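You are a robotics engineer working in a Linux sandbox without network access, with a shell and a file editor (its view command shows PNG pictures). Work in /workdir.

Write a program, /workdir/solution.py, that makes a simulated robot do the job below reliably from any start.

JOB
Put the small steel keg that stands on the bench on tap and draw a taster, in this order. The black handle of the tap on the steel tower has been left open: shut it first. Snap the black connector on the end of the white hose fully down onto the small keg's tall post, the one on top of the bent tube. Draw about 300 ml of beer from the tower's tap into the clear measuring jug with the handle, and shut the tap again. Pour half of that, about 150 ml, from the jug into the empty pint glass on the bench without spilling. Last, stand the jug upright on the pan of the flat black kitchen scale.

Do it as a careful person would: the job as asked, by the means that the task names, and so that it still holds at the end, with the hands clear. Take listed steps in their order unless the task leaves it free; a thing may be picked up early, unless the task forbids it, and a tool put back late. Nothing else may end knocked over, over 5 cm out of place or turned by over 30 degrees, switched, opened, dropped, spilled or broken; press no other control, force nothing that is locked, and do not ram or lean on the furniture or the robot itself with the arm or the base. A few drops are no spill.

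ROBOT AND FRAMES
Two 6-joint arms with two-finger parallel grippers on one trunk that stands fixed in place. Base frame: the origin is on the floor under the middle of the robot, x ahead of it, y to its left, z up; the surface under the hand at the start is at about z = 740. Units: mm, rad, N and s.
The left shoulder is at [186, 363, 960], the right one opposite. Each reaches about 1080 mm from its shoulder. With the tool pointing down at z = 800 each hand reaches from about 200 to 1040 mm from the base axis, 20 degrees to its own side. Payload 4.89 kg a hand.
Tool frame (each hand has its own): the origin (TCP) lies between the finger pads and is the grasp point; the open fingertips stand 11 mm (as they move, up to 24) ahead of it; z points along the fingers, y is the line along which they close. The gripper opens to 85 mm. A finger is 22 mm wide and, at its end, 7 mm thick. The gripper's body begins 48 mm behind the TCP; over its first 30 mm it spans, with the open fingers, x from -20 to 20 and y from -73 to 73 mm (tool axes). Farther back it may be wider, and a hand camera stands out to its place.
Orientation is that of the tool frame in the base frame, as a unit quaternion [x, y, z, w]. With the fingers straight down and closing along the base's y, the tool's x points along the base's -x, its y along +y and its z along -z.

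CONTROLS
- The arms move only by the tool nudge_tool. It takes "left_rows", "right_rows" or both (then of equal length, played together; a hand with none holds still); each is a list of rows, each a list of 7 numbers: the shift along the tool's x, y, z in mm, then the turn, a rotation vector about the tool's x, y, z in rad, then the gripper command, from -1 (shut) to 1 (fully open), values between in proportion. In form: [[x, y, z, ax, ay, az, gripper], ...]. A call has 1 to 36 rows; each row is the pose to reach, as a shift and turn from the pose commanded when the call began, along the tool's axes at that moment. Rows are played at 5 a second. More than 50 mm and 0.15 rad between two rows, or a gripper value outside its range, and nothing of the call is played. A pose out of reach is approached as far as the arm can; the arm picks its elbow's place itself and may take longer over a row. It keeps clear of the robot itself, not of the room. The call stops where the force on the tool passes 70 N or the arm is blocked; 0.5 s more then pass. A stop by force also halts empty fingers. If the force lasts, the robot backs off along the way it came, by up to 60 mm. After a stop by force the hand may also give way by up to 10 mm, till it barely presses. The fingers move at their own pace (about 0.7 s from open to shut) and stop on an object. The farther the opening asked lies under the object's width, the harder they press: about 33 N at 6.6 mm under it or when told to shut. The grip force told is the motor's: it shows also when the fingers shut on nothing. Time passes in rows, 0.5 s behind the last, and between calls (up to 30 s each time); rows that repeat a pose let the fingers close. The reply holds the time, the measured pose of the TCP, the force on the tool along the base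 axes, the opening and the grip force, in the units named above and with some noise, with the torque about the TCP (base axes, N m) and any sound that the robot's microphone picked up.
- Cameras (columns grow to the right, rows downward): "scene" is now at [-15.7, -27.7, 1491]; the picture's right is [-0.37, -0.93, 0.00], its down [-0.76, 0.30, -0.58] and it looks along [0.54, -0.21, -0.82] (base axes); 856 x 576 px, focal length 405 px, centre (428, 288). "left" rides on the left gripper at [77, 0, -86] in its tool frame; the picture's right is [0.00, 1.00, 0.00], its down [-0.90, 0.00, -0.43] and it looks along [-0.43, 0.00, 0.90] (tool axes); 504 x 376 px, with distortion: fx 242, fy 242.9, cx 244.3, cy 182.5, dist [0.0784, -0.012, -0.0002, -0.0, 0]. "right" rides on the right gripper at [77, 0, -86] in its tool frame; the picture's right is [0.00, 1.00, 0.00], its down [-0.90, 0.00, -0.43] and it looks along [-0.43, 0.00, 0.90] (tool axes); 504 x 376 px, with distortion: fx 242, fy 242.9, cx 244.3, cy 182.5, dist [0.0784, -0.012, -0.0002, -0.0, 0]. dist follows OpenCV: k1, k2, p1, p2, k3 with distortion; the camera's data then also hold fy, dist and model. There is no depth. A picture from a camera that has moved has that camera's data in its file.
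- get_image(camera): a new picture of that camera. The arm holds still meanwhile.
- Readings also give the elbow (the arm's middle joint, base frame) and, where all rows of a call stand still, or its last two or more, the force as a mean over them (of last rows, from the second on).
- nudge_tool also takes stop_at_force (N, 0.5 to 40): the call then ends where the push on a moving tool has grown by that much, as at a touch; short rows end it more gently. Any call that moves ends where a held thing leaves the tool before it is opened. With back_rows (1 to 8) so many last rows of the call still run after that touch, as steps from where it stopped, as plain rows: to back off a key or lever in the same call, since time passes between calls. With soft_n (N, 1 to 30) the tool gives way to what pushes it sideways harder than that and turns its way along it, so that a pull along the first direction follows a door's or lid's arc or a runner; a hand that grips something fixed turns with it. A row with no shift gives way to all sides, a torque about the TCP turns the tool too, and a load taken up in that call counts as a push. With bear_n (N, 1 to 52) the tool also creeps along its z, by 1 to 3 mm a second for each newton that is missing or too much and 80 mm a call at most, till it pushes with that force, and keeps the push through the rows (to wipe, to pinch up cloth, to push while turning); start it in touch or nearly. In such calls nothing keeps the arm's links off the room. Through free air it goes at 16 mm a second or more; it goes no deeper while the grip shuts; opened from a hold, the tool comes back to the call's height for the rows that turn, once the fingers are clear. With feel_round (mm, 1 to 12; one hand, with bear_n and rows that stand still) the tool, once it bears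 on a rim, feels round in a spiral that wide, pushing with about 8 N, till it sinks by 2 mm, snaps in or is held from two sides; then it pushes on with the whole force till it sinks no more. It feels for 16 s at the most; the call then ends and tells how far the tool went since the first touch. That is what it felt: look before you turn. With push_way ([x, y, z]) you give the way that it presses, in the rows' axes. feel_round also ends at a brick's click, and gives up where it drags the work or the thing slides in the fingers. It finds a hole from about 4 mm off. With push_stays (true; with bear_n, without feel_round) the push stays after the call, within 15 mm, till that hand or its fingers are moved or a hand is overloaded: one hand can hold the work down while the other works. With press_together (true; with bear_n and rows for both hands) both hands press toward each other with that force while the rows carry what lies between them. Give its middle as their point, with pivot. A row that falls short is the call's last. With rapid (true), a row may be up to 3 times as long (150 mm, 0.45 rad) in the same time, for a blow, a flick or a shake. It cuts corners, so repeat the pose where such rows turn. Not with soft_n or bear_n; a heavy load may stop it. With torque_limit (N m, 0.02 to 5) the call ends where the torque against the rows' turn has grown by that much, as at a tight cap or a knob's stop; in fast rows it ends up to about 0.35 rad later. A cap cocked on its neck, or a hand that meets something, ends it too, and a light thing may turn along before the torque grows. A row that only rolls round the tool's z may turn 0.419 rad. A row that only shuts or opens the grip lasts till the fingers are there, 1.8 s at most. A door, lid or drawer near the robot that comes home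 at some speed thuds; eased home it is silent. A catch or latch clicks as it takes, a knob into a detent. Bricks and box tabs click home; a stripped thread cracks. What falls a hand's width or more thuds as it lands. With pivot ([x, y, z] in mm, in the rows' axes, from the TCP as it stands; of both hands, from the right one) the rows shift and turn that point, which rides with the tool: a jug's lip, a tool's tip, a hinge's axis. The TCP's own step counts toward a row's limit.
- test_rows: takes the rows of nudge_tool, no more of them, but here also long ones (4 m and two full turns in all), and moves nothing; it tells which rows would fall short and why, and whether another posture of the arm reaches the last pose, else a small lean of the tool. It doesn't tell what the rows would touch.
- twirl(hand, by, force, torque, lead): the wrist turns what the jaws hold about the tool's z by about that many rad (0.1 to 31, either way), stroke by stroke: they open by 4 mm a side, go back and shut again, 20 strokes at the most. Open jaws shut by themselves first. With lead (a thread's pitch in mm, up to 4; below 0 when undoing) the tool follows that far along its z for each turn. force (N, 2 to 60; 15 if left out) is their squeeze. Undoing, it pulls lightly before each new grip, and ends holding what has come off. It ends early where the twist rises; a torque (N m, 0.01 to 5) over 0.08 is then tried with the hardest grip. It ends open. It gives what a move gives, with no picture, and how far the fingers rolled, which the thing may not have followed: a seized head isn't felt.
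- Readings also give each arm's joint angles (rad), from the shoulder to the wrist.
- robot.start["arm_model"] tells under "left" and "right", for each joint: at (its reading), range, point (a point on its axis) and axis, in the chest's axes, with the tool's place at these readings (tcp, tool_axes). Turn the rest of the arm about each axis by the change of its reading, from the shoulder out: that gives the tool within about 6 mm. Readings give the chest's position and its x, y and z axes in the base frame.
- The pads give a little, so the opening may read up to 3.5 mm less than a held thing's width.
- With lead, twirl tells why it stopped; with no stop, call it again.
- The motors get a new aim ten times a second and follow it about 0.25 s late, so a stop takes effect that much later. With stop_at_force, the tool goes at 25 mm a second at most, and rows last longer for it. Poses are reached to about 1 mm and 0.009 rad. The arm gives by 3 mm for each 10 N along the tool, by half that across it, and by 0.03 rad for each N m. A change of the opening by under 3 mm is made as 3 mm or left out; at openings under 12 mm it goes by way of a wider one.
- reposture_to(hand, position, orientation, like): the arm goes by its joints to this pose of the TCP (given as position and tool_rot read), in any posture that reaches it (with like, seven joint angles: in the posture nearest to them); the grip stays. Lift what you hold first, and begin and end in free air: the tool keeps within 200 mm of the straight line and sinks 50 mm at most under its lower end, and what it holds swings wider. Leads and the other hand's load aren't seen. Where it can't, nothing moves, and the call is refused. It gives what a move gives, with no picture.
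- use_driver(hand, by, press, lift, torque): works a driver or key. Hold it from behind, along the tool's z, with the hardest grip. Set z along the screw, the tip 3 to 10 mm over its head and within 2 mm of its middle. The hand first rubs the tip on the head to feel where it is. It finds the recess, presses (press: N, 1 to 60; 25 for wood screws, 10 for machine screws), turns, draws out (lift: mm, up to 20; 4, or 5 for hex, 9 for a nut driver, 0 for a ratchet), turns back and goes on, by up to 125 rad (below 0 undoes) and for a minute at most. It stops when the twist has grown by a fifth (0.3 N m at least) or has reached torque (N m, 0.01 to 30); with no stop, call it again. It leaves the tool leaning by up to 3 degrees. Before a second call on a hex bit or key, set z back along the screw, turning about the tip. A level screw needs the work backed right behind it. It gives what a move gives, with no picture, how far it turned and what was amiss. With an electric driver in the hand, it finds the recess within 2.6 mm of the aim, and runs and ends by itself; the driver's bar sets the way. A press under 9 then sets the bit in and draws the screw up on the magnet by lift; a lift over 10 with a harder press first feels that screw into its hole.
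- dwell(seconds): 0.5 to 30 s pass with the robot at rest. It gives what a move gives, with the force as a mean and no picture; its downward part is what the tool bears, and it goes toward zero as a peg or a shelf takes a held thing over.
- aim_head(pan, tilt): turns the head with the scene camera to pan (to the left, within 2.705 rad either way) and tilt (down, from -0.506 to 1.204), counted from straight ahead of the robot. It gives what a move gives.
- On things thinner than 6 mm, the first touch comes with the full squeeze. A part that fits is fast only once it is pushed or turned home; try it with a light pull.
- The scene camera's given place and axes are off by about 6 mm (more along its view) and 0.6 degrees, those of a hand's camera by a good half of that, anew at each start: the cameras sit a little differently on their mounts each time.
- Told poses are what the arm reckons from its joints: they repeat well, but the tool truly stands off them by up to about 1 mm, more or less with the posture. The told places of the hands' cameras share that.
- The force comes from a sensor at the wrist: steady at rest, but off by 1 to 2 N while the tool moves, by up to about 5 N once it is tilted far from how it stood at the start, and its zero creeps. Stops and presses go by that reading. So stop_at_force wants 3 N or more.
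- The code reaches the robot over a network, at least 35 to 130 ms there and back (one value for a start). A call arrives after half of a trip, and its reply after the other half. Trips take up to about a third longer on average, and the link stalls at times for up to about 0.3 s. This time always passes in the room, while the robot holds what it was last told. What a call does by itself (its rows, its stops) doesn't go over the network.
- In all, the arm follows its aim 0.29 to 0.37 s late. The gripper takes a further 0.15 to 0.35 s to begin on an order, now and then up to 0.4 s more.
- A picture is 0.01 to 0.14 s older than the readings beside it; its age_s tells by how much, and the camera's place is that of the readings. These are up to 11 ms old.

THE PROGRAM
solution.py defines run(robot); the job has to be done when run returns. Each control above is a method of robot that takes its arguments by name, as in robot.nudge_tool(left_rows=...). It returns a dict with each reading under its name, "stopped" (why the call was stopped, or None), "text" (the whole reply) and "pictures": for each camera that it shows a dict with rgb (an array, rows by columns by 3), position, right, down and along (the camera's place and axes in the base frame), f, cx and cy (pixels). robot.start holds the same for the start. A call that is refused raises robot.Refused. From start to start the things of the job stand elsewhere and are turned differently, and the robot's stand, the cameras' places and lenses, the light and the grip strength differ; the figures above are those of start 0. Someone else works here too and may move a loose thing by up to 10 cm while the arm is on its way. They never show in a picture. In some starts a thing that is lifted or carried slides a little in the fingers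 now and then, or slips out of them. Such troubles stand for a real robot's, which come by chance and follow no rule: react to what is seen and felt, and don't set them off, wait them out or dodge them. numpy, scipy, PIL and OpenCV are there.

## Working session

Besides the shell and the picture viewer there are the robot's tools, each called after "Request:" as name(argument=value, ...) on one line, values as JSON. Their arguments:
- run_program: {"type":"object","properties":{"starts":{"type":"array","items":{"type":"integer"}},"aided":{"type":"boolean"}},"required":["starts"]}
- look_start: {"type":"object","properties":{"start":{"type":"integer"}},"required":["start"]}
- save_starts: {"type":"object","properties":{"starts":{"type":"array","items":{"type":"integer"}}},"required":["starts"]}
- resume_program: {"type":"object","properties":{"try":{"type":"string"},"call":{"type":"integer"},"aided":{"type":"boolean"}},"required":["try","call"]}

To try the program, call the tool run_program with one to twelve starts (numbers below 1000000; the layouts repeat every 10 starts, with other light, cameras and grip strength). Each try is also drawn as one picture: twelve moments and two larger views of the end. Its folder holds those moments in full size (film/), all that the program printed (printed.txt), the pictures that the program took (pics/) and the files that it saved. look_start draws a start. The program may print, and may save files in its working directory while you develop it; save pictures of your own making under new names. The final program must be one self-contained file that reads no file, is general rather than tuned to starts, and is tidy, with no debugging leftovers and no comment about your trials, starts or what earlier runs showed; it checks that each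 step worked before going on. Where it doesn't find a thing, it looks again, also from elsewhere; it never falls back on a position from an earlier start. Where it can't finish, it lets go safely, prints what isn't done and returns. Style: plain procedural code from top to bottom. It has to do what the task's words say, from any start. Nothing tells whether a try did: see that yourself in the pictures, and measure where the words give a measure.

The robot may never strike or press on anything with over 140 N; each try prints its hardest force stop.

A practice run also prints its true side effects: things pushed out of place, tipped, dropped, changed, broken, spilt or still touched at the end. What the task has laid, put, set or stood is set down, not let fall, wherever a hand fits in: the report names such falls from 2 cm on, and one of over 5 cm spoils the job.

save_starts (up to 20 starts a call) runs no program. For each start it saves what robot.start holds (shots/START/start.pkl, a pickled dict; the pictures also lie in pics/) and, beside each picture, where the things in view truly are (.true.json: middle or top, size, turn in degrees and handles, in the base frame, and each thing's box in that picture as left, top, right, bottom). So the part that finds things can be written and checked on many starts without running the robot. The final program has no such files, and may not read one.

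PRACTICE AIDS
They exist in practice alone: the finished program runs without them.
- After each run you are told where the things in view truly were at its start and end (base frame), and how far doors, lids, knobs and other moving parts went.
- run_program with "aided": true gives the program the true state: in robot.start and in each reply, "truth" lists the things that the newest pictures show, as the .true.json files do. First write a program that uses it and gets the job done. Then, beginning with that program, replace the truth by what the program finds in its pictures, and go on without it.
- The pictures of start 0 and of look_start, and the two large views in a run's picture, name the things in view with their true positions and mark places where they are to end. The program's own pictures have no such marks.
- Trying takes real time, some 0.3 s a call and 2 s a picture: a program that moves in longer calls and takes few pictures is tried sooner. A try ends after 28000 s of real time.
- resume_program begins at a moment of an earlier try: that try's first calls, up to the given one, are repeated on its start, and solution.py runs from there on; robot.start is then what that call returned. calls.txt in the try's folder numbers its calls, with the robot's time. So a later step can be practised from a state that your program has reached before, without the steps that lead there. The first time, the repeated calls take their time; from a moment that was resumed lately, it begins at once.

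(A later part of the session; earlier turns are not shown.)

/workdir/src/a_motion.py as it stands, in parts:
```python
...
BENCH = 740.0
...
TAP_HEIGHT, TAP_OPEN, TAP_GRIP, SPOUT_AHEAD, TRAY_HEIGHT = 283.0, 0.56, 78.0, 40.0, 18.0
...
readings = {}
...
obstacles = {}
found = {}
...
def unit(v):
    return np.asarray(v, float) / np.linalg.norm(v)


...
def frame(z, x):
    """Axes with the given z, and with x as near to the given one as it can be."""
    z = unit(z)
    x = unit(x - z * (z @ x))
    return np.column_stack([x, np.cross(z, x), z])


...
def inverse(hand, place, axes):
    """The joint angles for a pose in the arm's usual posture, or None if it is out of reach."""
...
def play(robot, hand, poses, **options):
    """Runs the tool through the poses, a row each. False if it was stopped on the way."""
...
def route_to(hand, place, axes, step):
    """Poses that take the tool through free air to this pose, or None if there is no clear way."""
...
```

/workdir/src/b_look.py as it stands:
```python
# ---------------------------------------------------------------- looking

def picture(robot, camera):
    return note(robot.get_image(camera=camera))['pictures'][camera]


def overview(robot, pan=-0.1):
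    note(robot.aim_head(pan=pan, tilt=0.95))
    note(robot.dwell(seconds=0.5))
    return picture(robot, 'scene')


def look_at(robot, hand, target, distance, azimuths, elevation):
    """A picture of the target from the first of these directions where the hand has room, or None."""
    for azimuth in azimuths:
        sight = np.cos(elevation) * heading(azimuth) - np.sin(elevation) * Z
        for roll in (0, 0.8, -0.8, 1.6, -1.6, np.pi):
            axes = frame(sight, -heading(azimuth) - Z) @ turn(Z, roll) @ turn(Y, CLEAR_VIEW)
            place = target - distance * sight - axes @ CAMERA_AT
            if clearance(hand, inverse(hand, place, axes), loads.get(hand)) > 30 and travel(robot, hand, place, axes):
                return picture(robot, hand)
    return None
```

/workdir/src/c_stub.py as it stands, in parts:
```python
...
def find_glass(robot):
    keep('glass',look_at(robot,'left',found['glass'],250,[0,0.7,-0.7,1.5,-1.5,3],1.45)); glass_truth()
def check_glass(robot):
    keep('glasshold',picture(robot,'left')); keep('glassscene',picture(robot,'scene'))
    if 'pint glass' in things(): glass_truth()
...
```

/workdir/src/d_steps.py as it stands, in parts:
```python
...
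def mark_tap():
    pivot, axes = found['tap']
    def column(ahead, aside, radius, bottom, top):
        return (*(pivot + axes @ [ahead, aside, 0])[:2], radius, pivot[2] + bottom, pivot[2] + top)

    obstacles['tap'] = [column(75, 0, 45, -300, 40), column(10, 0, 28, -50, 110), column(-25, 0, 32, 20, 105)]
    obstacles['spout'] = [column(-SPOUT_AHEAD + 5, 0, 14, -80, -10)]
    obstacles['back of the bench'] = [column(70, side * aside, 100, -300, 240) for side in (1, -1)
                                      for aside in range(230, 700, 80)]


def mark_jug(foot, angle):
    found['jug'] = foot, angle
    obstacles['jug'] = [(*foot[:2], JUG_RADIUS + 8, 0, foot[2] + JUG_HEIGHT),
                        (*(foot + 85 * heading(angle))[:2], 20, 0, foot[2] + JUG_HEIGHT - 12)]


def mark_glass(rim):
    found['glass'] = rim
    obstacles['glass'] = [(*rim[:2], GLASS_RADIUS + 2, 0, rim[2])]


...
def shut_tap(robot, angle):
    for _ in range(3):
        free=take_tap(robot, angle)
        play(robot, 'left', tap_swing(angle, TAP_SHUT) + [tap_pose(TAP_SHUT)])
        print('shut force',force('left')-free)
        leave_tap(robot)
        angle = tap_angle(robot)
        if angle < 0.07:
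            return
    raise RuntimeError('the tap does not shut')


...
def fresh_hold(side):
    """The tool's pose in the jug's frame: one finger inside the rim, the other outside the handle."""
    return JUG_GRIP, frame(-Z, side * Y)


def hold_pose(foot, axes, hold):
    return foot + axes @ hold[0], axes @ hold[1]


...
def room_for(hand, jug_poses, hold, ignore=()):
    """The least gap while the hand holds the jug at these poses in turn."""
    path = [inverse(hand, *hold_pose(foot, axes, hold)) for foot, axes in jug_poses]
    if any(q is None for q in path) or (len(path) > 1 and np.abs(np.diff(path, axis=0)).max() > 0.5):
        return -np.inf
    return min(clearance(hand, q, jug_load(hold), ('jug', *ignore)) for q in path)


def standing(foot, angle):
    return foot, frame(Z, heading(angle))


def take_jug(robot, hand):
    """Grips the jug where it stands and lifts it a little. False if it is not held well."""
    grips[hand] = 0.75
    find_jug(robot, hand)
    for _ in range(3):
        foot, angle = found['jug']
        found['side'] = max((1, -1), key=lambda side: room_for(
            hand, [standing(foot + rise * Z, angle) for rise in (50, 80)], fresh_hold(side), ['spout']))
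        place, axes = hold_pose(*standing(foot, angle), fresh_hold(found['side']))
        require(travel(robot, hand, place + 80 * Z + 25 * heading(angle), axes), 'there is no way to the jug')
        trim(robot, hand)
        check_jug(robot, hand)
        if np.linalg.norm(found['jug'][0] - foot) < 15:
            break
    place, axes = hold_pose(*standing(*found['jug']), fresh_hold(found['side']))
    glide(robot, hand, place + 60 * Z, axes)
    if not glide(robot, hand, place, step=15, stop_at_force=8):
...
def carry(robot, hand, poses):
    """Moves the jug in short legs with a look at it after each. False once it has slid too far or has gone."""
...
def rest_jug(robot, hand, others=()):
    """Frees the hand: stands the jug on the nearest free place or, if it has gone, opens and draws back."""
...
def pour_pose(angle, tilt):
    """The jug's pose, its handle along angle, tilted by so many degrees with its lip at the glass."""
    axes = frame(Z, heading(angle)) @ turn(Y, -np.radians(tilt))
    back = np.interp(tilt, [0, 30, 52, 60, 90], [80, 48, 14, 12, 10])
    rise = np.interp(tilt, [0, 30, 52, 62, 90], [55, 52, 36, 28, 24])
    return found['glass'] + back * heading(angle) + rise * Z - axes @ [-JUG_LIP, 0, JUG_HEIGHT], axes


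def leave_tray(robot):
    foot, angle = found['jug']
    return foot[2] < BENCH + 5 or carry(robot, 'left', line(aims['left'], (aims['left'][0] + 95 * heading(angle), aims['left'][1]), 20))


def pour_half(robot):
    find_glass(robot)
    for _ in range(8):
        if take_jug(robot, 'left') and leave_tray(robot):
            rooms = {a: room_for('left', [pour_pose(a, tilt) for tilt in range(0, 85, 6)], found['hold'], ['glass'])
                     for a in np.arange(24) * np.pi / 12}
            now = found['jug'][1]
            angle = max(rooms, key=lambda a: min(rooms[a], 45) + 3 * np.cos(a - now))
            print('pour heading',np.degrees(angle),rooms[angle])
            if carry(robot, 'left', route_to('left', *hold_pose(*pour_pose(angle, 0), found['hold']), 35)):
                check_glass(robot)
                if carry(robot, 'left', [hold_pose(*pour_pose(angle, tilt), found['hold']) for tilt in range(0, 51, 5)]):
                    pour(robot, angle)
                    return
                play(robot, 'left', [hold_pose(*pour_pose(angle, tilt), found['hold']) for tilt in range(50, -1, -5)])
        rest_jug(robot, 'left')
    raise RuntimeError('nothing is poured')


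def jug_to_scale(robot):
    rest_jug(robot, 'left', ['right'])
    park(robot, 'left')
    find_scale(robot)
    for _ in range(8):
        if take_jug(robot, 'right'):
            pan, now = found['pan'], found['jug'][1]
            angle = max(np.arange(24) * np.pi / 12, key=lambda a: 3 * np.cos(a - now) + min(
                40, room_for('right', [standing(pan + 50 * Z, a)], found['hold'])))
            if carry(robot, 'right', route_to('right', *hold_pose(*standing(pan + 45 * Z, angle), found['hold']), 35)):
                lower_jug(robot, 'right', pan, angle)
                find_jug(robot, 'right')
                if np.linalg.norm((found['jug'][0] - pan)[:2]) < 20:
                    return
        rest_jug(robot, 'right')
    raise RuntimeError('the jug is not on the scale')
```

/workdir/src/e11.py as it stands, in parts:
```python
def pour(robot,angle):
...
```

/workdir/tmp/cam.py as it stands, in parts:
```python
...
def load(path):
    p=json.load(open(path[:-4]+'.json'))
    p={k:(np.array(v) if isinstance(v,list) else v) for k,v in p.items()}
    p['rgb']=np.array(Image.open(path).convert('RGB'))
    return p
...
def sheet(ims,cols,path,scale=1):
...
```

```bash
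cd /workdir/src; cat mock.py; cat ../tmp/cam.py; cat ../tmp/sh.py
```

```text
import sys,pickle,json,time,io,contextlib
import numpy as np
def trial(k,seed=None,files='a_motion.py x_dbg.py b_look.py c_stub.py d_steps.py e11.py'):
    G={}; exec(compile(''.join(open(f).read() for f in files.split()),'sol','exec'),G); G['keep']=lambda tag,pic: pic is None and print('NOVIEW',tag)
    s=pickle.load(open(f'../shots/{k}/start.pkl','rb')); T={t['name']:t for t in json.load(open(f'../shots/{k}/pics/000_scene.true.json'))['things']}
    Ro=G['Rotation']; H=G['heading']; Z=G['Z']; off=np.array(T['small keg cap']['centre'][:2]+[0])-[508,-45,0]
    a=np.radians(T['measuring jug']['yaw']); foot=np.array(T['measuring jug']['centre'][:2]+[740.])-15.5*H(a); gl=np.array(T['pint glass']['centre'],float)
    if seed is not None:
        rng=np.random.default_rng(seed)
        while True:
            f2=foot+rng.uniform(0,100)*H(rng.uniform(0,7)); g2=gl+rng.uniform(0,100)*H(rng.uniform(0,7)); a2=a+rng.uniform(-.5,.5)
            ok=lambda p,r: p[0]-off[0]>195+r and p[1]-off[1]<600-r and np.hypot(*(p-off-[508,-45,0])[:2])>120+r+15 and not(p[0]-off[0]>698-r and abs(p[1]-off[1]-150)<83+r) and p[0]-off[0]<740-r
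            if ok(f2,55) and ok(f2+80*H(a2),20) and ok(g2,40) and np.hypot(*(f2-g2)[:2])>120 and np.hypot(*(f2+80*H(a2)-g2)[:2])>80: foot,gl,a=f2,g2,a2; break
    class R:
        class Refused(Exception): pass
        def __init__(m):
            m.P={h:(np.array(s[h+'_position']),Ro.from_quat(s[h+'_tool_rot']).as_matrix()) for h in('left','right')}; m.q={h:np.delete(s[h+'_joint angles'],2) for h in m.P}
            m.w={'left':85,'right':85}; m.t=0; m.jug=(foot,G['frame'](Z,H(a))); m.h=None; m.tap=32; m.n=0; m.start=m.rep(); m.gap=99; m.pics=0
        def rep(m,text=''):
            f,J=m.jug; r=dict(stopped=None,text=text,time_s=m.t,pictures={c:{} for c in('left','right','scene')})
            for h in m.P: r.update({h+'_position':m.P[h][0],h+'_tool_rot':Ro.from_matrix(m.P[h][1]).as_quat(),h+'_joint angles':np.insert(m.q[h],2,0),h+'_width':m.w[h],h+'_contact_force':[0,0,0],h+'_moment':[0,0,0],h+'_mean force':[0,0,0]})
            z=740 if f[2]<745 else 758
            r['truth']=[T['small keg cap'],dict(name='kitchen scale pan',top=list(off+[358,-470,758])),dict(name='pint glass',centre=list(gl)),dict(name='tap handle',now=m.tap),dict(name='measuring jug',centre=list(f+J@[15.5,0,72.5]),yaw=np.degrees(np.arctan2(J[1,0],J[0,0])),tilt=0,foot_top_z=[z,0])]
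            if m.w['right']>30: r['truth']+=[dict(name='black beer disconnect',centre=list(off+[373,-265,752]),yaw=-90),dict(name='black beer disconnect collar',centre=list(off+[391,-251,753]))]
            return r
        def nudge_tool(m,left_rows=None,right_rows=None,**kw):
            h='left' if left_rows else 'right'; rows=np.array(left_rows or right_rows); p0,R0=m.P[h]; assert len(rows)<=36
            d=np.diff(np.vstack([np.zeros(7),rows]),axis=0); assert np.linalg.norm(d[:,:3],axis=1).max()<50 and np.linalg.norm(d[:,3:6],axis=1).max()<0.15,d
            for r in rows:
                m.P[h]=p,Rr=p0+R0@r[:3],R0@Ro.from_rotvec(r[3:6]).as_matrix(); q=G['inverse'](h,p,Rr)
                if q is None or np.abs(q-m.q[h]).max()>0.45: print('!!IK',h,p.round(),q,m.q[h])
                if q is not None:
                    m.q[h]=q
                    if 'glass' in G['obstacles']:
                        keepo=[n for n in G['obstacles'] if n!='glass']; old=G['BENCH']; G['BENCH']=0; c=G['clearance'](h,q,G['loads'].get(h),keepo); G['BENCH']=old
                        if c<m.gap: m.gap=c; m.where=(h,p.round(),Rr[:,2].round(1))
                if m.h==h:
                    m.jug=(p+Rr@m.rel[0],Rr@m.rel[1])
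            g=rows[-1,6]; p,Rr=m.P[h]
            if g>-1:
                m.w[h]=(g+1)*42.5
                if m.h==h: m.h=None; z=758 if m.jug[0][2]>740 else 740; m.jug=(np.array([*m.jug[0][:2],z]),G['frame'](Z,m.jug[1][:,0]))
            elif m.w[h]>40 and m.h!=h:
                if np.linalg.norm(p-m.jug[0]-m.jug[1]@[79,0,113])<10: m.h=h; m.rel=(Rr.T@(m.jug[0]-p),Rr.T@m.jug[1]); m.w[h]=49
                elif h=='left': m.w[h]=19; m.tap=0
                else: m.w[h]=26
            m.t+=len(rows)*.2+.6; m.n+=1
            return m.rep('snap' if 'bear_n' in kw else '')
        def dwell(m,seconds): m.t+=seconds+.1; return m.rep()
        def get_image(m,camera): m.pics+=1; return m.rep()
        def aim_head(m,**k): return m.rep()
    r=R(); G['show']=lambda *a: None; buf=io.StringIO(); t=time.time()
    with contextlib.redirect_stdout(buf):
        try: G['run'](r)
        except Exception as e:
            import traceback; print('CRASH',traceback.format_exc()[-700:])
    import re
    L=[re.sub(r'\[\d+:.*?\] ','',l) for l in buf.getvalue().split('\n')]
    print(k,seed,'t%.0f calls%d pics%d cpu%.0f gap%.0f'%(r.t,r.n,r.pics,time.time()-t,r.gap),r.where,' | '.join(l[:150] for l in L if l.strip() and not re.match(r'\s*(\d+ |tap sh|shut f|depth|flow|seated|plug in)',l)))
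if __name__=='__main__':
    for k in eval(sys.argv[1]):
        for seed in eval(sys.argv[2]) if len(sys.argv)>2 else [None]: trial(k,seed)
import numpy as np, cv2, json, pickle
from PIL import Image
def load(path):
    p=json.load(open(path[:-4]+'.json'))
    p={k:(np.array(v) if isinstance(v,list) else v) for k,v in p.items()}
    p['rgb']=np.array(Image.open(path).convert('RGB'))
    return p
def project(p,P):
    d=np.asarray(P,float)-p['position']
    z=d@p['along']; z=np.where(z>1,z,1e-6)
    x=d@p['right']/z; y=d@p['down']/z
    if 'dist' in p:
        k1,k2,p1,p2,k3=p['dist']; r2=np.minimum(x*x+y*y,3.0); g=1+r2*(k1+r2*(k2+r2*k3))
        x,y=x*g+2*p1*x*y+p2*(r2+2*x*x), y*g+p1*(r2+2*y*y)+2*p2*x*y
    return np.stack([p['cx']+p['f']*x,p['cy']+p.get('fy',p['f'])*y],-1)
def ray(p,uv):
    uv=np.asarray(uv,float)
    xd=(uv[...,0]-p['cx'])/p['f']; yd=(uv[...,1]-p['cy'])/p.get('fy',p['f'])
    x,y=xd,yd
    if 'dist' in p:
        k1,k2,p1,p2,k3=p['dist']
        for _ in range(10):
            r2=x*x+y*y; g=1+r2*(k1+r2*(k2+r2*k3))
            x,y=(xd-2*p1*x*y-p2*(r2+2*x*x))/g,(yd-p1*(r2+2*y*y)-2*p2*x*y)/g
    d=x[...,None]*p['right']+y[...,None]*p['down']+p['along']
    return d/np.linalg.norm(d,axis=-1,keepdims=True)
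def onz(p,uv,z):
    d=ray(p,uv); return p['position']+d*((z-p['position'][2])/d[...,2])[...,None]
def plane(p,o,a,b,ra,rb,step):
    "rows go along a (from ra[0] to ra[1]), columns along b"
    A=np.arange(ra[0],ra[1],step*np.sign(ra[1]-ra[0])); B=np.arange(rb[0],rb[1],step*np.sign(rb[1]-rb[0]))
    P=np.array(o,float)+A[:,None,None]*np.array(a,float)+B[None,:,None]*np.array(b,float)
    uv=project(p,P).astype(np.float32)
    return cv2.remap(p['rgb'],uv[...,0],uv[...,1],cv2.INTER_CUBIC),A,B
def grid(im,A,B,g):
    im=im.copy()
    for v in np.arange(np.ceil(min(A)/g)*g,max(A),g):
        i=int(np.argmin(abs(A-v))); im[i,::3]=(0,255,255); cv2.putText(im,'%d'%v,(0,i),0,0.35,(255,0,0))
    for v in np.arange(np.ceil(min(B)/g)*g,max(B),g):
        i=int(np.argmin(abs(B-v))); im[::3,i]=(0,255,255); cv2.putText(im,'%d'%v,(i,10),0,0.35,(255,0,0))
    return im
def tri(ps,uvs):
    M=np.zeros((3,3)); b=np.zeros(3)
    for p,uv in zip(ps,uvs):
        d=ray(p,np.array(uv,float)); Q=np.eye(3)-np.outer(d,d); M+=Q; b+=Q@p['position']
    return np.linalg.solve(M,b)
def sheet(ims,cols,path,scale=1):
    h=max(i.shape[0] for i in ims); w=max(i.shape[1] for i in ims)
    rows=-(-len(ims)//cols); S=np.zeros((rows*h,cols*w,3),np.uint8)
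    for k,i in enumerate(ims):
        if i.ndim==2: i=np.dstack([i]*3)
        S[k//cols*h:k//cols*h+i.shape[0],k%cols*w:k%cols*w+i.shape[1]]=i
    if scale!=1: S=cv2.resize(S,None,fx=scale,fy=scale,interpolation=cv2.INTER_AREA if scale<1 else cv2.INTER_CUBIC)
    Image.fromarray(S).save(path)
import sys,glob
from cam import *
d=sys.argv[1]; fs=sorted(glob.glob(f'../runs/{d}*/pics/*.png'))
sel=sys.argv[2]; cols=int(sys.argv[3]) if len(sys.argv)>3 else 3; sc=float(sys.argv[4]) if len(sys.argv)>4 else 1
fs=[f for f in fs if not f.split('/')[-1].startswith('000')]
if ':' in sel: fs=eval('fs[%s]'%sel)
elif sel[0].isdigit(): fs=[f for f in fs if int(f.split('/')[-1][:3]) in map(int,sel.split(','))]
else: fs=[f for f in fs if sel in f.split('/')[-1]]
ims=[]
for f in fs:
    im=load(f)['rgb'].copy(); cv2.putText(im,f.split('/')[-1][:-4],(2,12),0,0.45,(255,255,0)); ims.append(im)
sheet(ims,cols,'v.png',sc); print(len(ims))
```

View /workdir/start0/pics/000_scene.png

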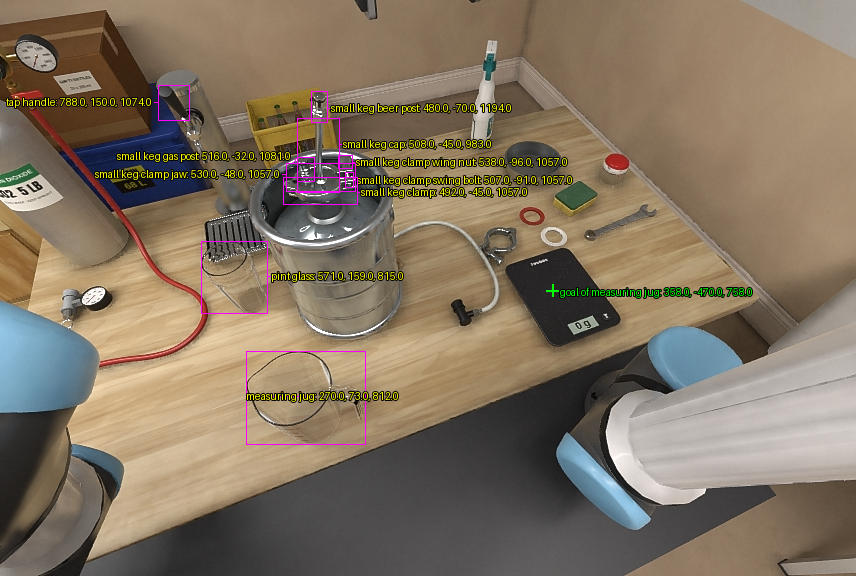

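```bash
cd /workdir/src; cat > t4.py <<'EOF'
import numpy as np,json,pickle
G={}; exec(''.join(open(f).read() for f in 'a_motion.py x_dbg.py b_look.py c_stub.py d_steps.py'.split()),G); globals().update(G)
readings['right_joint angles']=np.insert(inverse('right',np.array([330.,-430,1330]),frame(-Z,-X)),2,0)
for k in range(10):
    T={t['name']:t for t in json.load(open(f'../shots/{k}/pics/000_scene.true.json'))['things']}
    off=np.array(T['small keg cap']['centre'][:2]+[0])-[508,-45,0]
    found['keg']=np.array([508,-45,BENCH])+off; found['tap']=np.array([820,150,1023.])+off,np.eye(3)
    u=unit([-0.23,-0.17,0.96]); tip=np.array([483.7,-67.7,1180])+30.8*u+off
    obstacles['keg']=[(*found['keg'][:2],122,0,1065),(*found['keg'][:2],60,0,1115),(*tip[:2],25,0,tip[2]+45)]
    mark_tap(); mark_glass(np.array(T['pint glass']['centre'][:2]+[890.]))
    print(k,found['glass']-off)
    for side in (1,-1):
        out=[]
        for a in np.arange(24)*np.pi/12:
            r=room_for('left',[pour_pose(a,t) for t in range(0,80,6)],fresh_hold(side),['glass'])
            out.append('   .' if r<-999 else '%4d'%r)
        print('  ',side,''.join(out))
print('     ',''.join('%4d'%(15*i) for i in range(24)))
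EOF
python3 t4.py
```

```text
0 [571. 159. 890.]
   1  -67 -11 -14 -31   . -54 -39 -12   1  -8 -12 -17 -36 -32 -59 -86   .   .   . -62 -20   1 -29 -28
   -1  -67 -35 -17 -31   .   .   .   .   2  25  27 -17 -36  -4 -31 -74-114-132-103 -86 -52 -22  -9 -27
1 [437. 501. 890.]
   1   18  21  38  53  23  -6  -9  40  39  36  45 -32 -85 -96 -13  53  53  53   .   .   .   .   .  21
   -1   18  21  38  53  53  31  40   .   .   .   .   . -85 -96 -13  53  53  53  53  53  53  53  53  21
2 [623. 167. 890.]
   1  -66 -25 -51 -56   . -29  -6  14  19  13  -6 -49 -58 -46 -86 -92   .   .   . -10  -5 -40 -45 -49
   -1  -66 -47 -51 -56   .   .   .   .  22  29  -6 -49 -58 -25 -44 -92-132-102 -86 -57 -19 -40 -19 -49
3 [609. 172. 890.]
   1    .   . -48 -44   . -38 -10   .   .   .   .   .   .   .   . -86   .   .   . -22   .   .   .   .
   -1    .   . -48 -44   .   .   .   .   .   .   .   .   .   .   . -84-128-113 -86 -67   .   .   .   .
4 [468. 216. 890.]
   1   30  51  19  -8   .  -3 -18 -21  -4  12  26  28  35  36  20 -14   .   .   .   . -69 -13  29   7
   -1   30  35  36  32   .   .   .   .   .  12  47  28  52  53  53  35  -6 -60-121-132 -86 -71 -21   7
5 [536. 155. 890.]
   1  -48  -3   3 -17   . -54 -54 -27 -11 -11 -16 -16 -14 -20 -44 -71   .   .   . -95 -52 -15  -4 -16
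   -1  -48 -25 -10 -17   .   .   .   . -11   4  22  14  -1   9 -17 -55 -97-131-132 -95 -71 -44 -17 -14
6 [619. 170. 890.]
   1  -62 -25 -52 -53   . -31  -7  12  21  14  -7 -50 -56 -44 -86 -87   .   .   . -13   0 -35 -42 -50
   -1  -62 -47 -52 -53   .   .   .   .  23  31  -7 -50 -56 -22 -40 -87-132-107 -86 -57 -21 -35 -15 -50
7 [472. 216. 890.]
   1   27  48  17  -7   .  -4 -20 -20  -4  13  46  36  34  35  18 -17   .   .   .-129 -66 -11  31   3
   -1   27  34  36  36   .   .   .   .   .  13  48  53  53  52  53  33  -9 -63-125-129 -86 -68 -19   3
8 [630. 378. 890.]
   1 -134-125 -97 -63 -11  -3   .  31  21  21  -7 -49 -68 -55 -44 -11  22   .   .   . -31 -25 -73-102
   -1 -134-125 -97 -78 -50   3   .   .   .  21  -7 -49 -68 -55 -44 -11  22  13  37  27 -31 -25 -14 -73
9 [440. 464. 890.]
   1   15  22  45  48  11 -14   .  50  36  39  10 -73-125 -39   4  53  52   .   .   .   .   .  35  16
   -1   15  22  45  53  44  29   .   .   .   .   .   .-125 -39   4  53  52  53  53  53  53  53  35  16
         0  15  30  45  60  75  90 105 120 135 150 165 180 195 210 225 240 255 270 285 300 315 330 345
```

```bash
cd /workdir; ls runs; ls runs/0*1*_start1/film | head -20; cat runs/019*/printed.txt | head -30; python3 - <<'EOF'
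import json
for t in json.load(open('shots/3/pics/000_scene.true.json'))['things']: print(t)
EOF
```

```text
002_start1
003_start1
004_start1
005_start1
006_start1
007_start1
008_start1
009_start1
010_start1
011_start1
012_start1
013_start1
014_start1
015_start1
016_start1
017_start1
018_start1
019_start0
019_start1
019_start5
019_start8
runs/010_start1/film:
00_33s.png
01_38s.png
02_44s.png
03_49s.png
04_55s.png
05_61s.png
06_67s.png
07_73s.png
08_79s.png
09_85s.png
10_91s.png
11_95s.png

runs/011_start1/film:
00_0s.png
01_6s.png
02_18s.png
03_24s.png
04_37s.png
   T {'centre': [270.0, 73.0, 812.0], 'yaw': -116.0, 'tilt': 0, 'foot_top_z': [740.0, 885.0], 'handles': [[235.0, 0.0, 820.0]]}
17:(1,-1,0)t1 w49.5 | 18:(1,-2,-0)t0 w49.5 | 20:(4,-1,-17)t5 w48.8 | 22:(4,-0,-17)t5 w48.8 | 23:(4,-0,-17)t5 w48.8 | 25:(5,-1,-17)t5 w48.8 | 27:(5,-1,-16)t5 w48.8 | 29:(5,-1,-16)t5 w48.8 | 31:(5,-0,-16)t5 w48.8 | 33:(4,-1,-21)t4 w48.0 | 35:(4,-2,-24)t4 w47.5 | 37:(5,-2,-24)t4 w47.5 | 39:(4,-2,-23)t4 w47.5 | 41:(4,-3,-24)t4 w47.5 |    T {'centre': [295.0, 171.0, 812.0], 'yaw': -3.0, 'tilt': 0, 'foot_top_z': [740.0, 885.0], 'handles': [[375.0, 167.0, 820.0]]}
15:(2,1,0)t0 w49.2 | 16:(1,1,0)t1 w49.2 | 18:(2,0,-0)t1 w49.2 | 20:(3,0,-1)t1 w49.2 | 21:(3,0,-0)t1 w49.2 | 23:(2,-0,-0)t1 w49.2 | 25:(3,2,-4)t3 w48.8 | 27:(3,1,-5)t3 w48.8 | 29:(3,2,-4)t3 w48.8 | 31:(3,1,-4)t3 w48.8 | 33:(3,2,-4)t3 w48.8 | 35:(3,2,-5)t3 w48.8 | 37:(3,2,-4)t3 w48.8 | 39:(3,2,-5)t3 w48.8 |    T {'centre': [323.0, 135.0, 812.0], 'yaw': 150.0, 'tilt': 0, 'foot_top_z': [740.0, 885.0], 'handles': [[254.0, 176.0, 820.0]]}
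14:(2,-0,0)t1 w49.9 | 15:(1,-0,-0)t1 w49.9 | 16:(1,-0,0)t1 w49.9 | 18:(1,0,-0)t1 w49.7 | 19:(1,0,-0)t1 w49.7 | 21:(2,-0,-1)t1 w49.7 | 23:(1,-0,0)t1 w49.7 | 25:(1,-0,-0)t1 w49.7 | 27:(2,0,-1)t1 w49.7 | 29:(2,0,-1)t1 w49.7 | 31:(1,-0,0)t1 w49.7 | 33:(2,0,-1)t1 w49.7 | 35:(1,-0,-1)t1 w49.7 | 37:(2,0,-1)t1 w49.7 |    T {'centre': [400.0, 184.0, 812.0], 'yaw': -90.0, 'tilt': 0, 'foot_top_z': [740.0, 885.0], 'handles': [[401.0, 104.0, 820.0]]}
14:(1,-0,-0)t1 w49.9 | 16:(3,-0,-2)t1 w48.8 | 17:(3,-0,-2)t1 w48.8 | 19:(3,0,-2)t1 w48.8 | 20:(3,0,-1)t1 w48.8 | 22:(3,-0,-2)t1 w48.8 | 24:(2,-0,-2)t1 w48.8 | 26:(2,1,-3)t2 w48.8 | 28:(3,2,-3)t2 w48.8 | 30:(3,1,-3)t2 w48.8 | 32:(2,2,-3)t2 w48.8 | 34:(3,2,-3)t2 w48.8 | 36:(2,1,-4)t2 w48.8 | 38:(2,1,-3)t2 w48.8 | {'name': 'tap handle', 'centre': [888.0, 100.0, 1074.0], 'handles': [[882.0, 100.0, 1084.0]], 'moves': 'turns', 'axis': [0.0, -1.0, 0.0], 'pivot': [920.0, 100.0, 1023.0], 'now': 32.0, 'shut_open': [0.0, 32.0], 'box': [327, 129, 340, 157]}
{'name': 'small keg beer post', 'centre': [580.0, -120.0, 1194.0], 'moves': 'turns', 'axis': [-0.23, -0.17, 0.96], 'pivot': [584.0, -118.0, 1180.0], 'now': 0.0, 'shut_open': [0.0, 180.0], 'box': [448, 144, 463, 167]}
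{'name': 'measuring jug', 'centre': [363.0, 298.0, 812.0], 'size': [173.0, 120.0, 145.0], 'yaw': 36.0, 'tilt': 0, 'foot_top_z': [740.0, 885.0], 'handles': [[428.0, 345.0, 820.0]], 'box': [185, 376, 279, 474]}
{'name': 'pint glass', 'centre': [709.0, 122.0, 815.0], 'size': [87.0, 84.0, 150.0], 'yaw': -29.0, 'tilt': 0, 'foot_top_z': [740.0, 890.0], 'box': [316, 246, 356, 310]}
{'name': 'kitchen scale pan', 'top': [458.0, -520.0, 758.0], 'size': [146.0, 140.0], 'yaw': -90.0}
{'name': 'small keg clamp', 'centre': [592.0, -95.0, 1057.0], 'size': [108.0, 45.0, 17.0], 'yaw': -98.0, 'tilt': 0, 'foot_top_z': [1049.0, 1066.0], 'box': [408, 212, 467, 234]}
{'name': 'small keg clamp swing bolt', 'centre': [607.0, -141.0, 1057.0], 'handles': [[638.0, -146.0, 1057.0]], 'moves': 'turns', 'axis': [0.0, 0.0, -1.0], 'pivot': [590.0, -139.0, 1057.0], 'now': 0.1, 'shut_open': [0.0, 95.0], 'box': [458, 213, 464, 225]}
{'name': 'small keg gas post', 'centre': [616.0, -82.0, 1081.0], 'moves': 'turns', 'axis': [0.0, 0.0, 1.0], 'pivot': [616.0, -82.0, 1066.0], 'now': 0.0, 'shut_open': [0.0, 180.0], 'box': [423, 194, 434, 214]}
{'name': 'small keg clamp wing nut', 'centre': [638.0, -146.0, 1057.0], 'handles': [[643.0, -146.0, 1057.0]], 'moves': 'turns', 'axis': [0.99, -0.14, 0.0], 'pivot': [618.0, -143.0, 1057.0], 'now': 4.8, 'shut_open': [0.0, 2520.0], 'box': [454, 199, 466, 209]}
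{'name': 'small keg clamp jaw', 'centre': [630.0, -98.0, 1057.0], 'handles': [[614.0, -140.0, 1057.0]], 'moves': 'turns', 'axis': [0.0, 0.0, 1.0], 'pivot': [615.0, -50.0, 1057.0], 'now': -0.2, 'shut_open': [0.0, 115.0], 'box': [409, 202, 466, 220]}
{'name': 'small keg cap', 'centre': [608.0, -95.0, 983.0], 'size': [66.0, 64.0, 403.0], 'yaw': 0.0, 'tilt': 0, 'foot_top_z': [782.0, 1185.0], 'handles': [[595.0, -109.0, 1130.0]], 'box': [419, 162, 457, 224]}
```

```bash
cd /workdir/src; python3 - <<'EOF'
import re
s=open('d_steps.py').read()
old=s[s.index("    obstacles['tap'] = "):s.index("def mark_jug")]
new='''    obstacles['tap'] = [column(75, 0, 42, -300, 30), column(15, 0, 22, -45, 15), column(0, 0, 14, 0, 104)]
    obstacles['open handle'] = [column(-25, 0, 30, 20, 100)]
    obstacles['spout'] = [column(-SPOUT_AHEAD + 8, 0, 16, -80, -10)]
    obstacles['gas supply'] = [column(45, 270, 75, -300, 260), column(0, 215, 45, -300, 110), column(-50, 185, 40, -300, -60)]


'''
s=s.replace(old,new)
open('d_steps.py','w').write(s)
t=open('t4.py').read()
t=t.replace("mark_tap(); ","mark_tap(); obstacles.pop('open handle'); ").replace("range(0,80,6)","range(40,77,6)").replace("np.arange(24)*np.pi/12","np.arange(36)*np.pi/18").replace("15*i) for i in range(24)","10*i) for i in range(36)")
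open('t4.py','w').write(t)
EOF
python3 t4.py
```

```text
0 [571. 159. 890.]
   1  -22  12  15  -1 -20 -30 -43 -48 -44 -36  -7  -4   6   0  -7 -10 -10  -9 -10 -13 -13 -27 -54 -85-110   .   .   . -72 -42 -16   2  19  31  19  -3
   -1  -22  -4   2  -1 -20 -30   .   .   . -36  -7  -4   7  22  33  43  38  18  13  13  -5 -27 -54 -85-110-121-114-100 -72 -42 -16 -13 -13  -9  -8 -10
1 [437. 501. 890.]
   1   23  24  30  42  59  55  29   9  -6  -3  27  50  44  39  41  47  57  69  76  64  66  53  59  81  99  99  99  99  99  99   .   .   .   .  28  25
   -1   23  24  30  42  59  79  61  44  37  45   .   .   .   .  41  47  57  69  76  64  66  53  59  81  99  99  99  99  99  99  99  99  99  73  28  25
2 [623. 167. 890.]
   1  -28 -18   4 -19 -39 -40 -40 -33 -13   0  10  27  23  17  14  14  -6 -32 -32 -13 -13 -41 -68 -89-123-101   .   . -19   7  29  27  22   2 -23 -25
   -1  -28 -18   4 -19 -39 -40 -40   .   .   0  10  27  28  31  40  23  -6 -32 -32  -6 -10 -41 -68 -89-123-101 -75 -50 -19 -13 -12   0  11   2 -23 -25
3 [609. 172. 890.]
   1  -21  -9  14  -9 -30 -40 -39 -39 -22  -3   5   .   .   .   .   .   .   .   .   .   .   . -60 -82-115   .   .   . -31  -2  20  39  31   6 -18 -26
   -1  -21  -9  14  -9 -30 -40 -39   .   .  -3   5   .   .   .   .   .   .   .   .   .   .   . -60 -82-115-115 -83 -61 -31 -13 -13  -6   7   6 -18 -26
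4 [468. 216. 890.]
   1   79  52  38  25   6  -6   2   7   1 -11 -17  -8   2  10  28  50  43  38  36  37  33  20   3  -8 -11 -31   .   .   .   . -49 -24   5  33  55  64
   -1   34  37  36  39  43  39  23   .   .   . -17  -8   2  10  28  50  70  85  95  90  82  69  50  26  -2 -31 -54 -87-103 -78 -49 -24 -11  -5   6  24
5 [536. 155. 890.]
   1   -9  19  17   7  -6 -22 -29 -47 -48 -48 -41 -11  -6  -2 -10 -14 -14 -14 -14 -13 -13 -17 -38 -62 -93-121   .   .   . -75 -48 -25  -5  10  20  11
   -1  -14 -14 -12  -6  -6 -22 -29   .   . -48 -41 -11  -6   2  13  24  32  32  23  15   1 -17 -38 -62 -93-121-133-125-106 -75 -48 -25 -13 -13 -12 -14
6 [619. 170. 890.]
   1  -29 -14   8 -15 -35 -40 -38 -34 -15  -1   9  26  25  18  15  15  -6 -30 -27 -13 -13 -37 -65 -84-121-105   .   . -22   5  27  30  26   2 -24 -28
   -1  -29 -14   8 -15 -35 -40 -38   .   .  -1   9  26  30  33  42  23  -6 -30 -27  -2  -6 -37 -65 -84-121-105 -76 -52 -22 -13 -13   0  11   2 -24 -28
7 [472. 216. 890.]
   1   76  50  34  23   4  -4  10   6   1 -13 -18  -7   2  11  29  50  42  37  35  36  31  18   1  -9 -12 -34   .   .   . -76 -47 -22   7  35  56  60
   -1   34  36  34  39  45  42  21   .   . -13 -18  -7   2  11  29  51  71  85  94  88  80  67  47  24  -5 -34 -56 -90-103 -76 -47 -22 -11  -5   7  25
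8 [630. 378. 890.]
   1  -53 -82 -49 -27   0  30  11   0  10  37  44  30  25  28  21  -7 -37 -61 -61 -58 -49 -26   1  32  45  40  38  39   .   .   7 -11 -34 -51 -54 -57
   -1  -53 -82 -49 -27 -11   2  10  25  38   .   .  30  25  28  21  -7 -37 -61 -61 -58 -49 -26   1  32  61  62  53  45  35  21   8 -11 -34 -51 -54 -57
9 [440. 464. 890.]
   1   20  23  33  48  66  40  17   0  -8  11  41  49  41  40  44  52  63  75  64  62  54  50  66  94  99  99  99  99  99   .   .   .   .  38  22  20
   -1   20  23  33  48  66  70  51  38  39  58   .   .   .  40  44  52  63  75  64  62  54  50  66  94  99  99  99  99  99  99  99  99  97  38  22  20
         0  10  20  30  40  50  60  70  80  90 100 110 120 130 140 150 160 170 180 190 200 210 220 230 240 250 260 270 280 290 300 310 320 330 340 350
```

```bash
cd /workdir; ls runs/009_start1 runs/009_start1/film runs/008_start1/film; cd tmp; python3 - <<'EOF'
from cam import *
ims=[load(f'../shots/{k}/pics/000_scene.png')['rgb'] for k in (3,8)]
sheet(ims,2,'v.png')
EOF
```

```text
runs/008_start1/film:
00_33s.png
01_33s.png
02_38s.png
03_38s.png
04_44s.png
05_44s.png
06_49s.png
07_49s.png
08_54s.png
09_54s.png
10_59s.png
11_59s.png

runs/009_start1:
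calls.txt
film
film.png
pics
printed.txt
solution.py

runs/009_start1/film:
00_33s.png
01_39s.png
02_44s.png
03_44s.png
04_51s.png
05_57s.png
06_62s.png
07_68s.png
08_74s.png
09_74s.png
10_79s.png
11_79s.png
```

View /workdir/tmp/v.png

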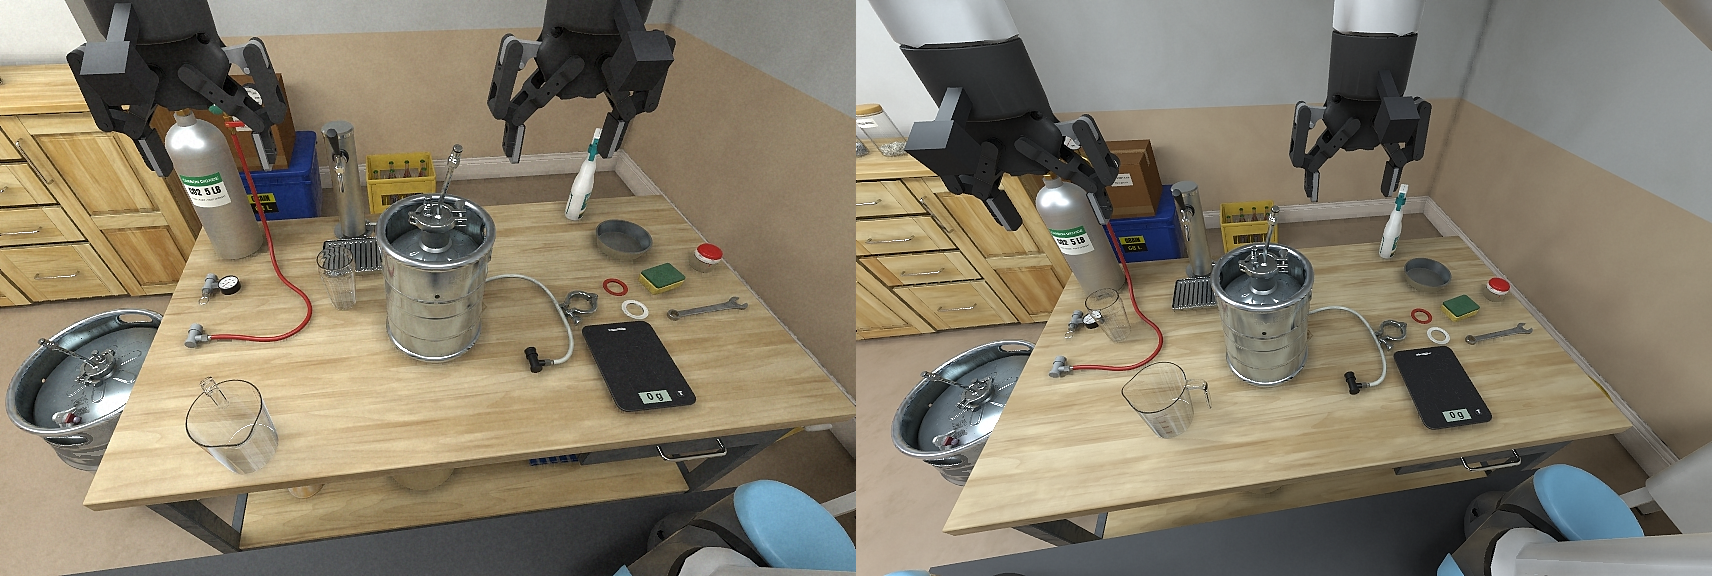

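```bash
cd /workdir/src; python3 - <<'EOF'
s=open('d_steps.py').read()
s=s.replace('''    back = np.interp(tilt, [0, 30, 52, 60, 90], [80, 48, 14, 12, 10])
    rise = np.interp(tilt, [0, 30, 52, 62, 90], [55, 52, 36, 28, 24])
''','''    back = np.interp(tilt, [0, 20, 40, 52, 62, 90], [-10, 10, 20, 14, 12, 10])
    rise = np.interp(tilt, [0, 20, 40, 52, 62, 90], [195, 130, 62, 36, 28, 24])
''')
s=s.replace('''def take_jug(robot, hand):
    """Grips the jug where it stands and lifts it a little. False if it is not held well."""''','''def take_jug(robot, hand, onward=lambda hold: 40):
    """Grips the jug from the side with most room, here and onward, and lifts it. False if it is not held well."""''')
s=s.replace('''        found['side'] = max((1, -1), key=lambda side: room_for(
            hand, [standing(foot + rise * Z, angle) for rise in (50, 80)], fresh_hold(side), ['spout']))
''','''        raised = [standing(foot + rise * Z, angle) for rise in (50, 80)]
        here = {side: room_for(hand, raised, fresh_hold(side), ['spout']) for side in (1, -1)}
        print('here',here,'onward',[onward(fresh_hold(side)) for side in (1,-1)])
        found['side'] = max(here, key=lambda side: min(2 * here[side], onward(fresh_hold(side))) + 0.01 * here[side])
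''')
old=s[s.index("def pour_half"):s.index("def jug_to_scale")]
new='''def pour_heading(hold):
    """The room for the pour, and the heading of the jug's handle that gives it."""
    rooms = {angle: room_for('left', [pour_pose(angle, tilt) for tilt in range(0, 80, 7)], hold, ['glass'])
             for angle in np.radians(np.arange(0, 360, 10))}
    angle = max(rooms, key=lambda a: min(rooms[a], 50) + 3 * np.cos(a - found['jug'][1]))
    return rooms[angle], angle


def pour_half(robot):
    find_glass(robot)
    for _ in range(8):
        if take_jug(robot, 'left', lambda hold: pour_heading(hold)[0]) and leave_tray(robot):
            room, angle = pour_heading(found['hold'])
            print('pour heading',np.degrees(angle),room)
            if carry(robot, 'left', route_to('left', *hold_pose(*pour_pose(angle, 0), found['hold']), 35)):
                check_glass(robot)
                if carry(robot, 'left', [hold_pose(*pour_pose(angle, tilt), found['hold']) for tilt in range(0, 51, 5)]):
                    pour(robot, angle)
                    return
                play(robot, 'left', [hold_pose(*pour_pose(angle, tilt), found['hold']) for tilt in range(50, -1, -5)])
        rest_jug(robot, 'left')
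    raise RuntimeError('nothing is poured')


'''
s=s.replace(old,new)
s=s.replace('''        if angle < 0.07:
            return
''','''        if angle < 0.07:
            obstacles.pop('open handle', None)
            return
''')
open('d_steps.py','w').write(s)
EOF
python3 mock.py 'range(10)' 2>&1 | cut -c1-600
```

```text
0 None t308 calls128 pics61 cpu14 gap21 ('left', array([ 670.,  102., 1035.]), array([ 0.8, -0.4, -0.5])) here {1: np.float64(43.0), -1: np.float64(43.0)} onward [40, 40] | tray heading 140.0 | here {1: np.float64(0.4302862955742288), -1: np.float64(0.4302862955742288)} onward [np.float64(31.26113443410955), np.float64(43.0042908631778)] | pour heading 330.0 31.261134434109465 | here {1: np.float64(30.018016163438574), -1: np.float64(30.018016163438574)} onward [40, 40]
1 None t404 calls174 pics73 cpu27 gap11 ('right', array([124., -54., 921.]), array([-0.,  0., -1.])) here {1: np.float64(42.99999999999977), -1: np.float64(42.99999999999977)} onward [40, 40] | tray heading 160.0 | here {1: np.float64(-8.909924679048363), -1: np.float64(-8.909924679048363)} onward [np.float64(54.623268470715544), np.float64(54.623268470715544)] | pour heading 190.0 55.942031205801925 | here {1: -inf, -1: np.float64(38.086566249975476)} onward [40, 40] | here {1: np.float64(43.0), -1: np.float64(43.0)} onward [40, 40] | here {1: np.float64(43.0), -1: np.float64(27.1445198719191
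2 None t302 calls132 pics58 cpu11 gap1 ('left', array([637., 289., 989.]), array([ 0., -0., -1.])) here {1: np.float64(42.99999999999977), -1: np.float64(42.99999999999977)} onward [40, 40] | tray heading 130.0 | here {1: np.float64(-0.7928410291680166), -1: np.float64(-0.7928410291680059)} onward [np.float64(25.672126716237003), np.float64(36.270741560823154)] | pour heading 140.0 42.84094488186187 | here {1: np.float64(42.1810440391817), -1: -inf} onward [40, 40] | here {1: np.float64(43.00000000000023), -1: np.float64(43.00000000000023)} onward [40, 40]
3 None t284 calls124 pics52 cpu11 gap4 ('left', array([743., 252., 992.]), array([ 0., -0., -1.])) here {1: np.float64(43.0), -1: np.float64(43.0)} onward [40, 40] | tray heading 130.0 | here {1: np.float64(-0.792841029168148), -1: np.float64(-0.7928410291681374)} onward [np.float64(30.15264359298032), np.float64(13.566962209778637)] | pour heading 100.0 9.898895242288795 | here {1: np.float64(43.0), -1: np.float64(43.0)} onward [40, 40] | here {1: np.float64(43.0), -1: np.float64(43.0)} onward [40, 40] | here {1: np.float64(43.0), -1: np.float64(43.0)} onward [40, 40] | FAILED there is no way
4 None t294 calls126 pics57 cpu10 gap20 ('right', array([ 288., -460.,  856.]), array([ 0.,  0., -1.])) here {1: np.float64(43.0), -1: np.float64(43.0)} onward [40, 40] | tray heading 160.0 | here {1: np.float64(-8.90992467904836), -1: np.float64(-8.90992467904836)} onward [np.float64(48.98918875330777), np.float64(69.4619951878507)] | pour heading 150.0 53.048104492758696 | here {1: np.float64(43.0), -1: np.float64(-1.731038999005463)} onward [40, 40] | here {1: np.float64(43.0), -1: np.float64(-3.6736879592203024)} onward [40, 40]
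5 None t293 calls122 pics58 cpu12 gap13 ('right', array([415., 322., 861.]), array([-0., -0., -1.])) here {1: np.float64(42.99999999999977), -1: np.float64(42.99999999999977)} onward [40, 40] | tray heading 150.0 | here {1: np.float64(-5.424584236495976), -1: np.float64(-5.424584236495976)} onward [np.float64(25.571218907259365), np.float64(32.193462701234694)] | pour heading 10.0 25.571218907259556 | here {1: np.float64(28.97393063044153), -1: -inf} onward [40, 40]
6 None t292 calls121 pics56 cpu8 gap15 ('left', array([666., 286., 890.]), array([ 0., -0., -1.])) here {1: np.float64(43.0), -1: np.float64(43.0)} onward [40, 40] | tray heading 130.0 | here {1: np.float64(-0.7928410291680379), -1: np.float64(-0.7928410291680379)} onward [np.float64(24.083530558179703), np.float64(38.5308633915879)] | pour heading 110.0 29.238186601039686 | here {1: np.float64(43.00000000000023), -1: np.float64(43.00000000000023)} onward [40, 40]
7 None t295 calls125 pics56 cpu12 gap13 ('left', array([ 478.,  363., 1022.]), array([ 0., -0., -1.])) here {1: np.float64(43.00000000000023), -1: np.float64(43.00000000000023)} onward [40, 40] | tray heading 160.0 | here {1: np.float64(-8.909924679048407), -1: np.float64(-8.909924679048407)} onward [np.float64(48.354794592613445), np.float64(70.77448624572585)] | pour heading 150.0 51.82327356526304 | here {1: np.float64(23.895104760377208), -1: np.float64(8.351570340039302)} onward [40, 40] | here {1: np.float64(41.490540469819194), -1: np.float64(10.318140136242818)} onward [40, 40]
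8 None t358 calls150 pics63 cpu17 gap21 ('left', array([ 660.,  490., 1035.]), array([-0.2,  0.9, -0.5])) here {1: np.float64(34.95969501504962), -1: np.float64(42.9249862754661)} onward [40, 40] | tray heading 170.0 | here {1: np.float64(-9.0), -1: np.float64(-9.0)} onward [np.float64(43.814024689396774), np.float64(61.51658891461176)] | pour heading 100.0 46.64718002512342 | here {1: np.float64(43.0), -1: np.float64(43.0)} onward [40, 40] | here {1: np.float64(43.0), -1: np.float64(43.0)} onward [40, 40] | here {1: np.float64(43.00000000000023), -1: np.float64(43.00000000000023)} onward [40,
9 None t304 calls123 pics55 cpu9 gap21 ('left', array([ 341.,  521., 1035.]), array([-0.7,  0.4, -0.5])) here {1: np.float64(43.0), -1: np.float64(43.0)} onward [40, 40] | tray heading 160.0 | here {1: np.float64(-8.909924679048402), -1: np.float64(-8.909924679048402)} onward [np.float64(62.882030449077746), np.float64(62.882030449077746)] | pour heading 150.0 53.477581546740026 | here {1: np.float64(43.00000000000023), -1: np.float64(43.00000000000023)} onward [40, 40]
```

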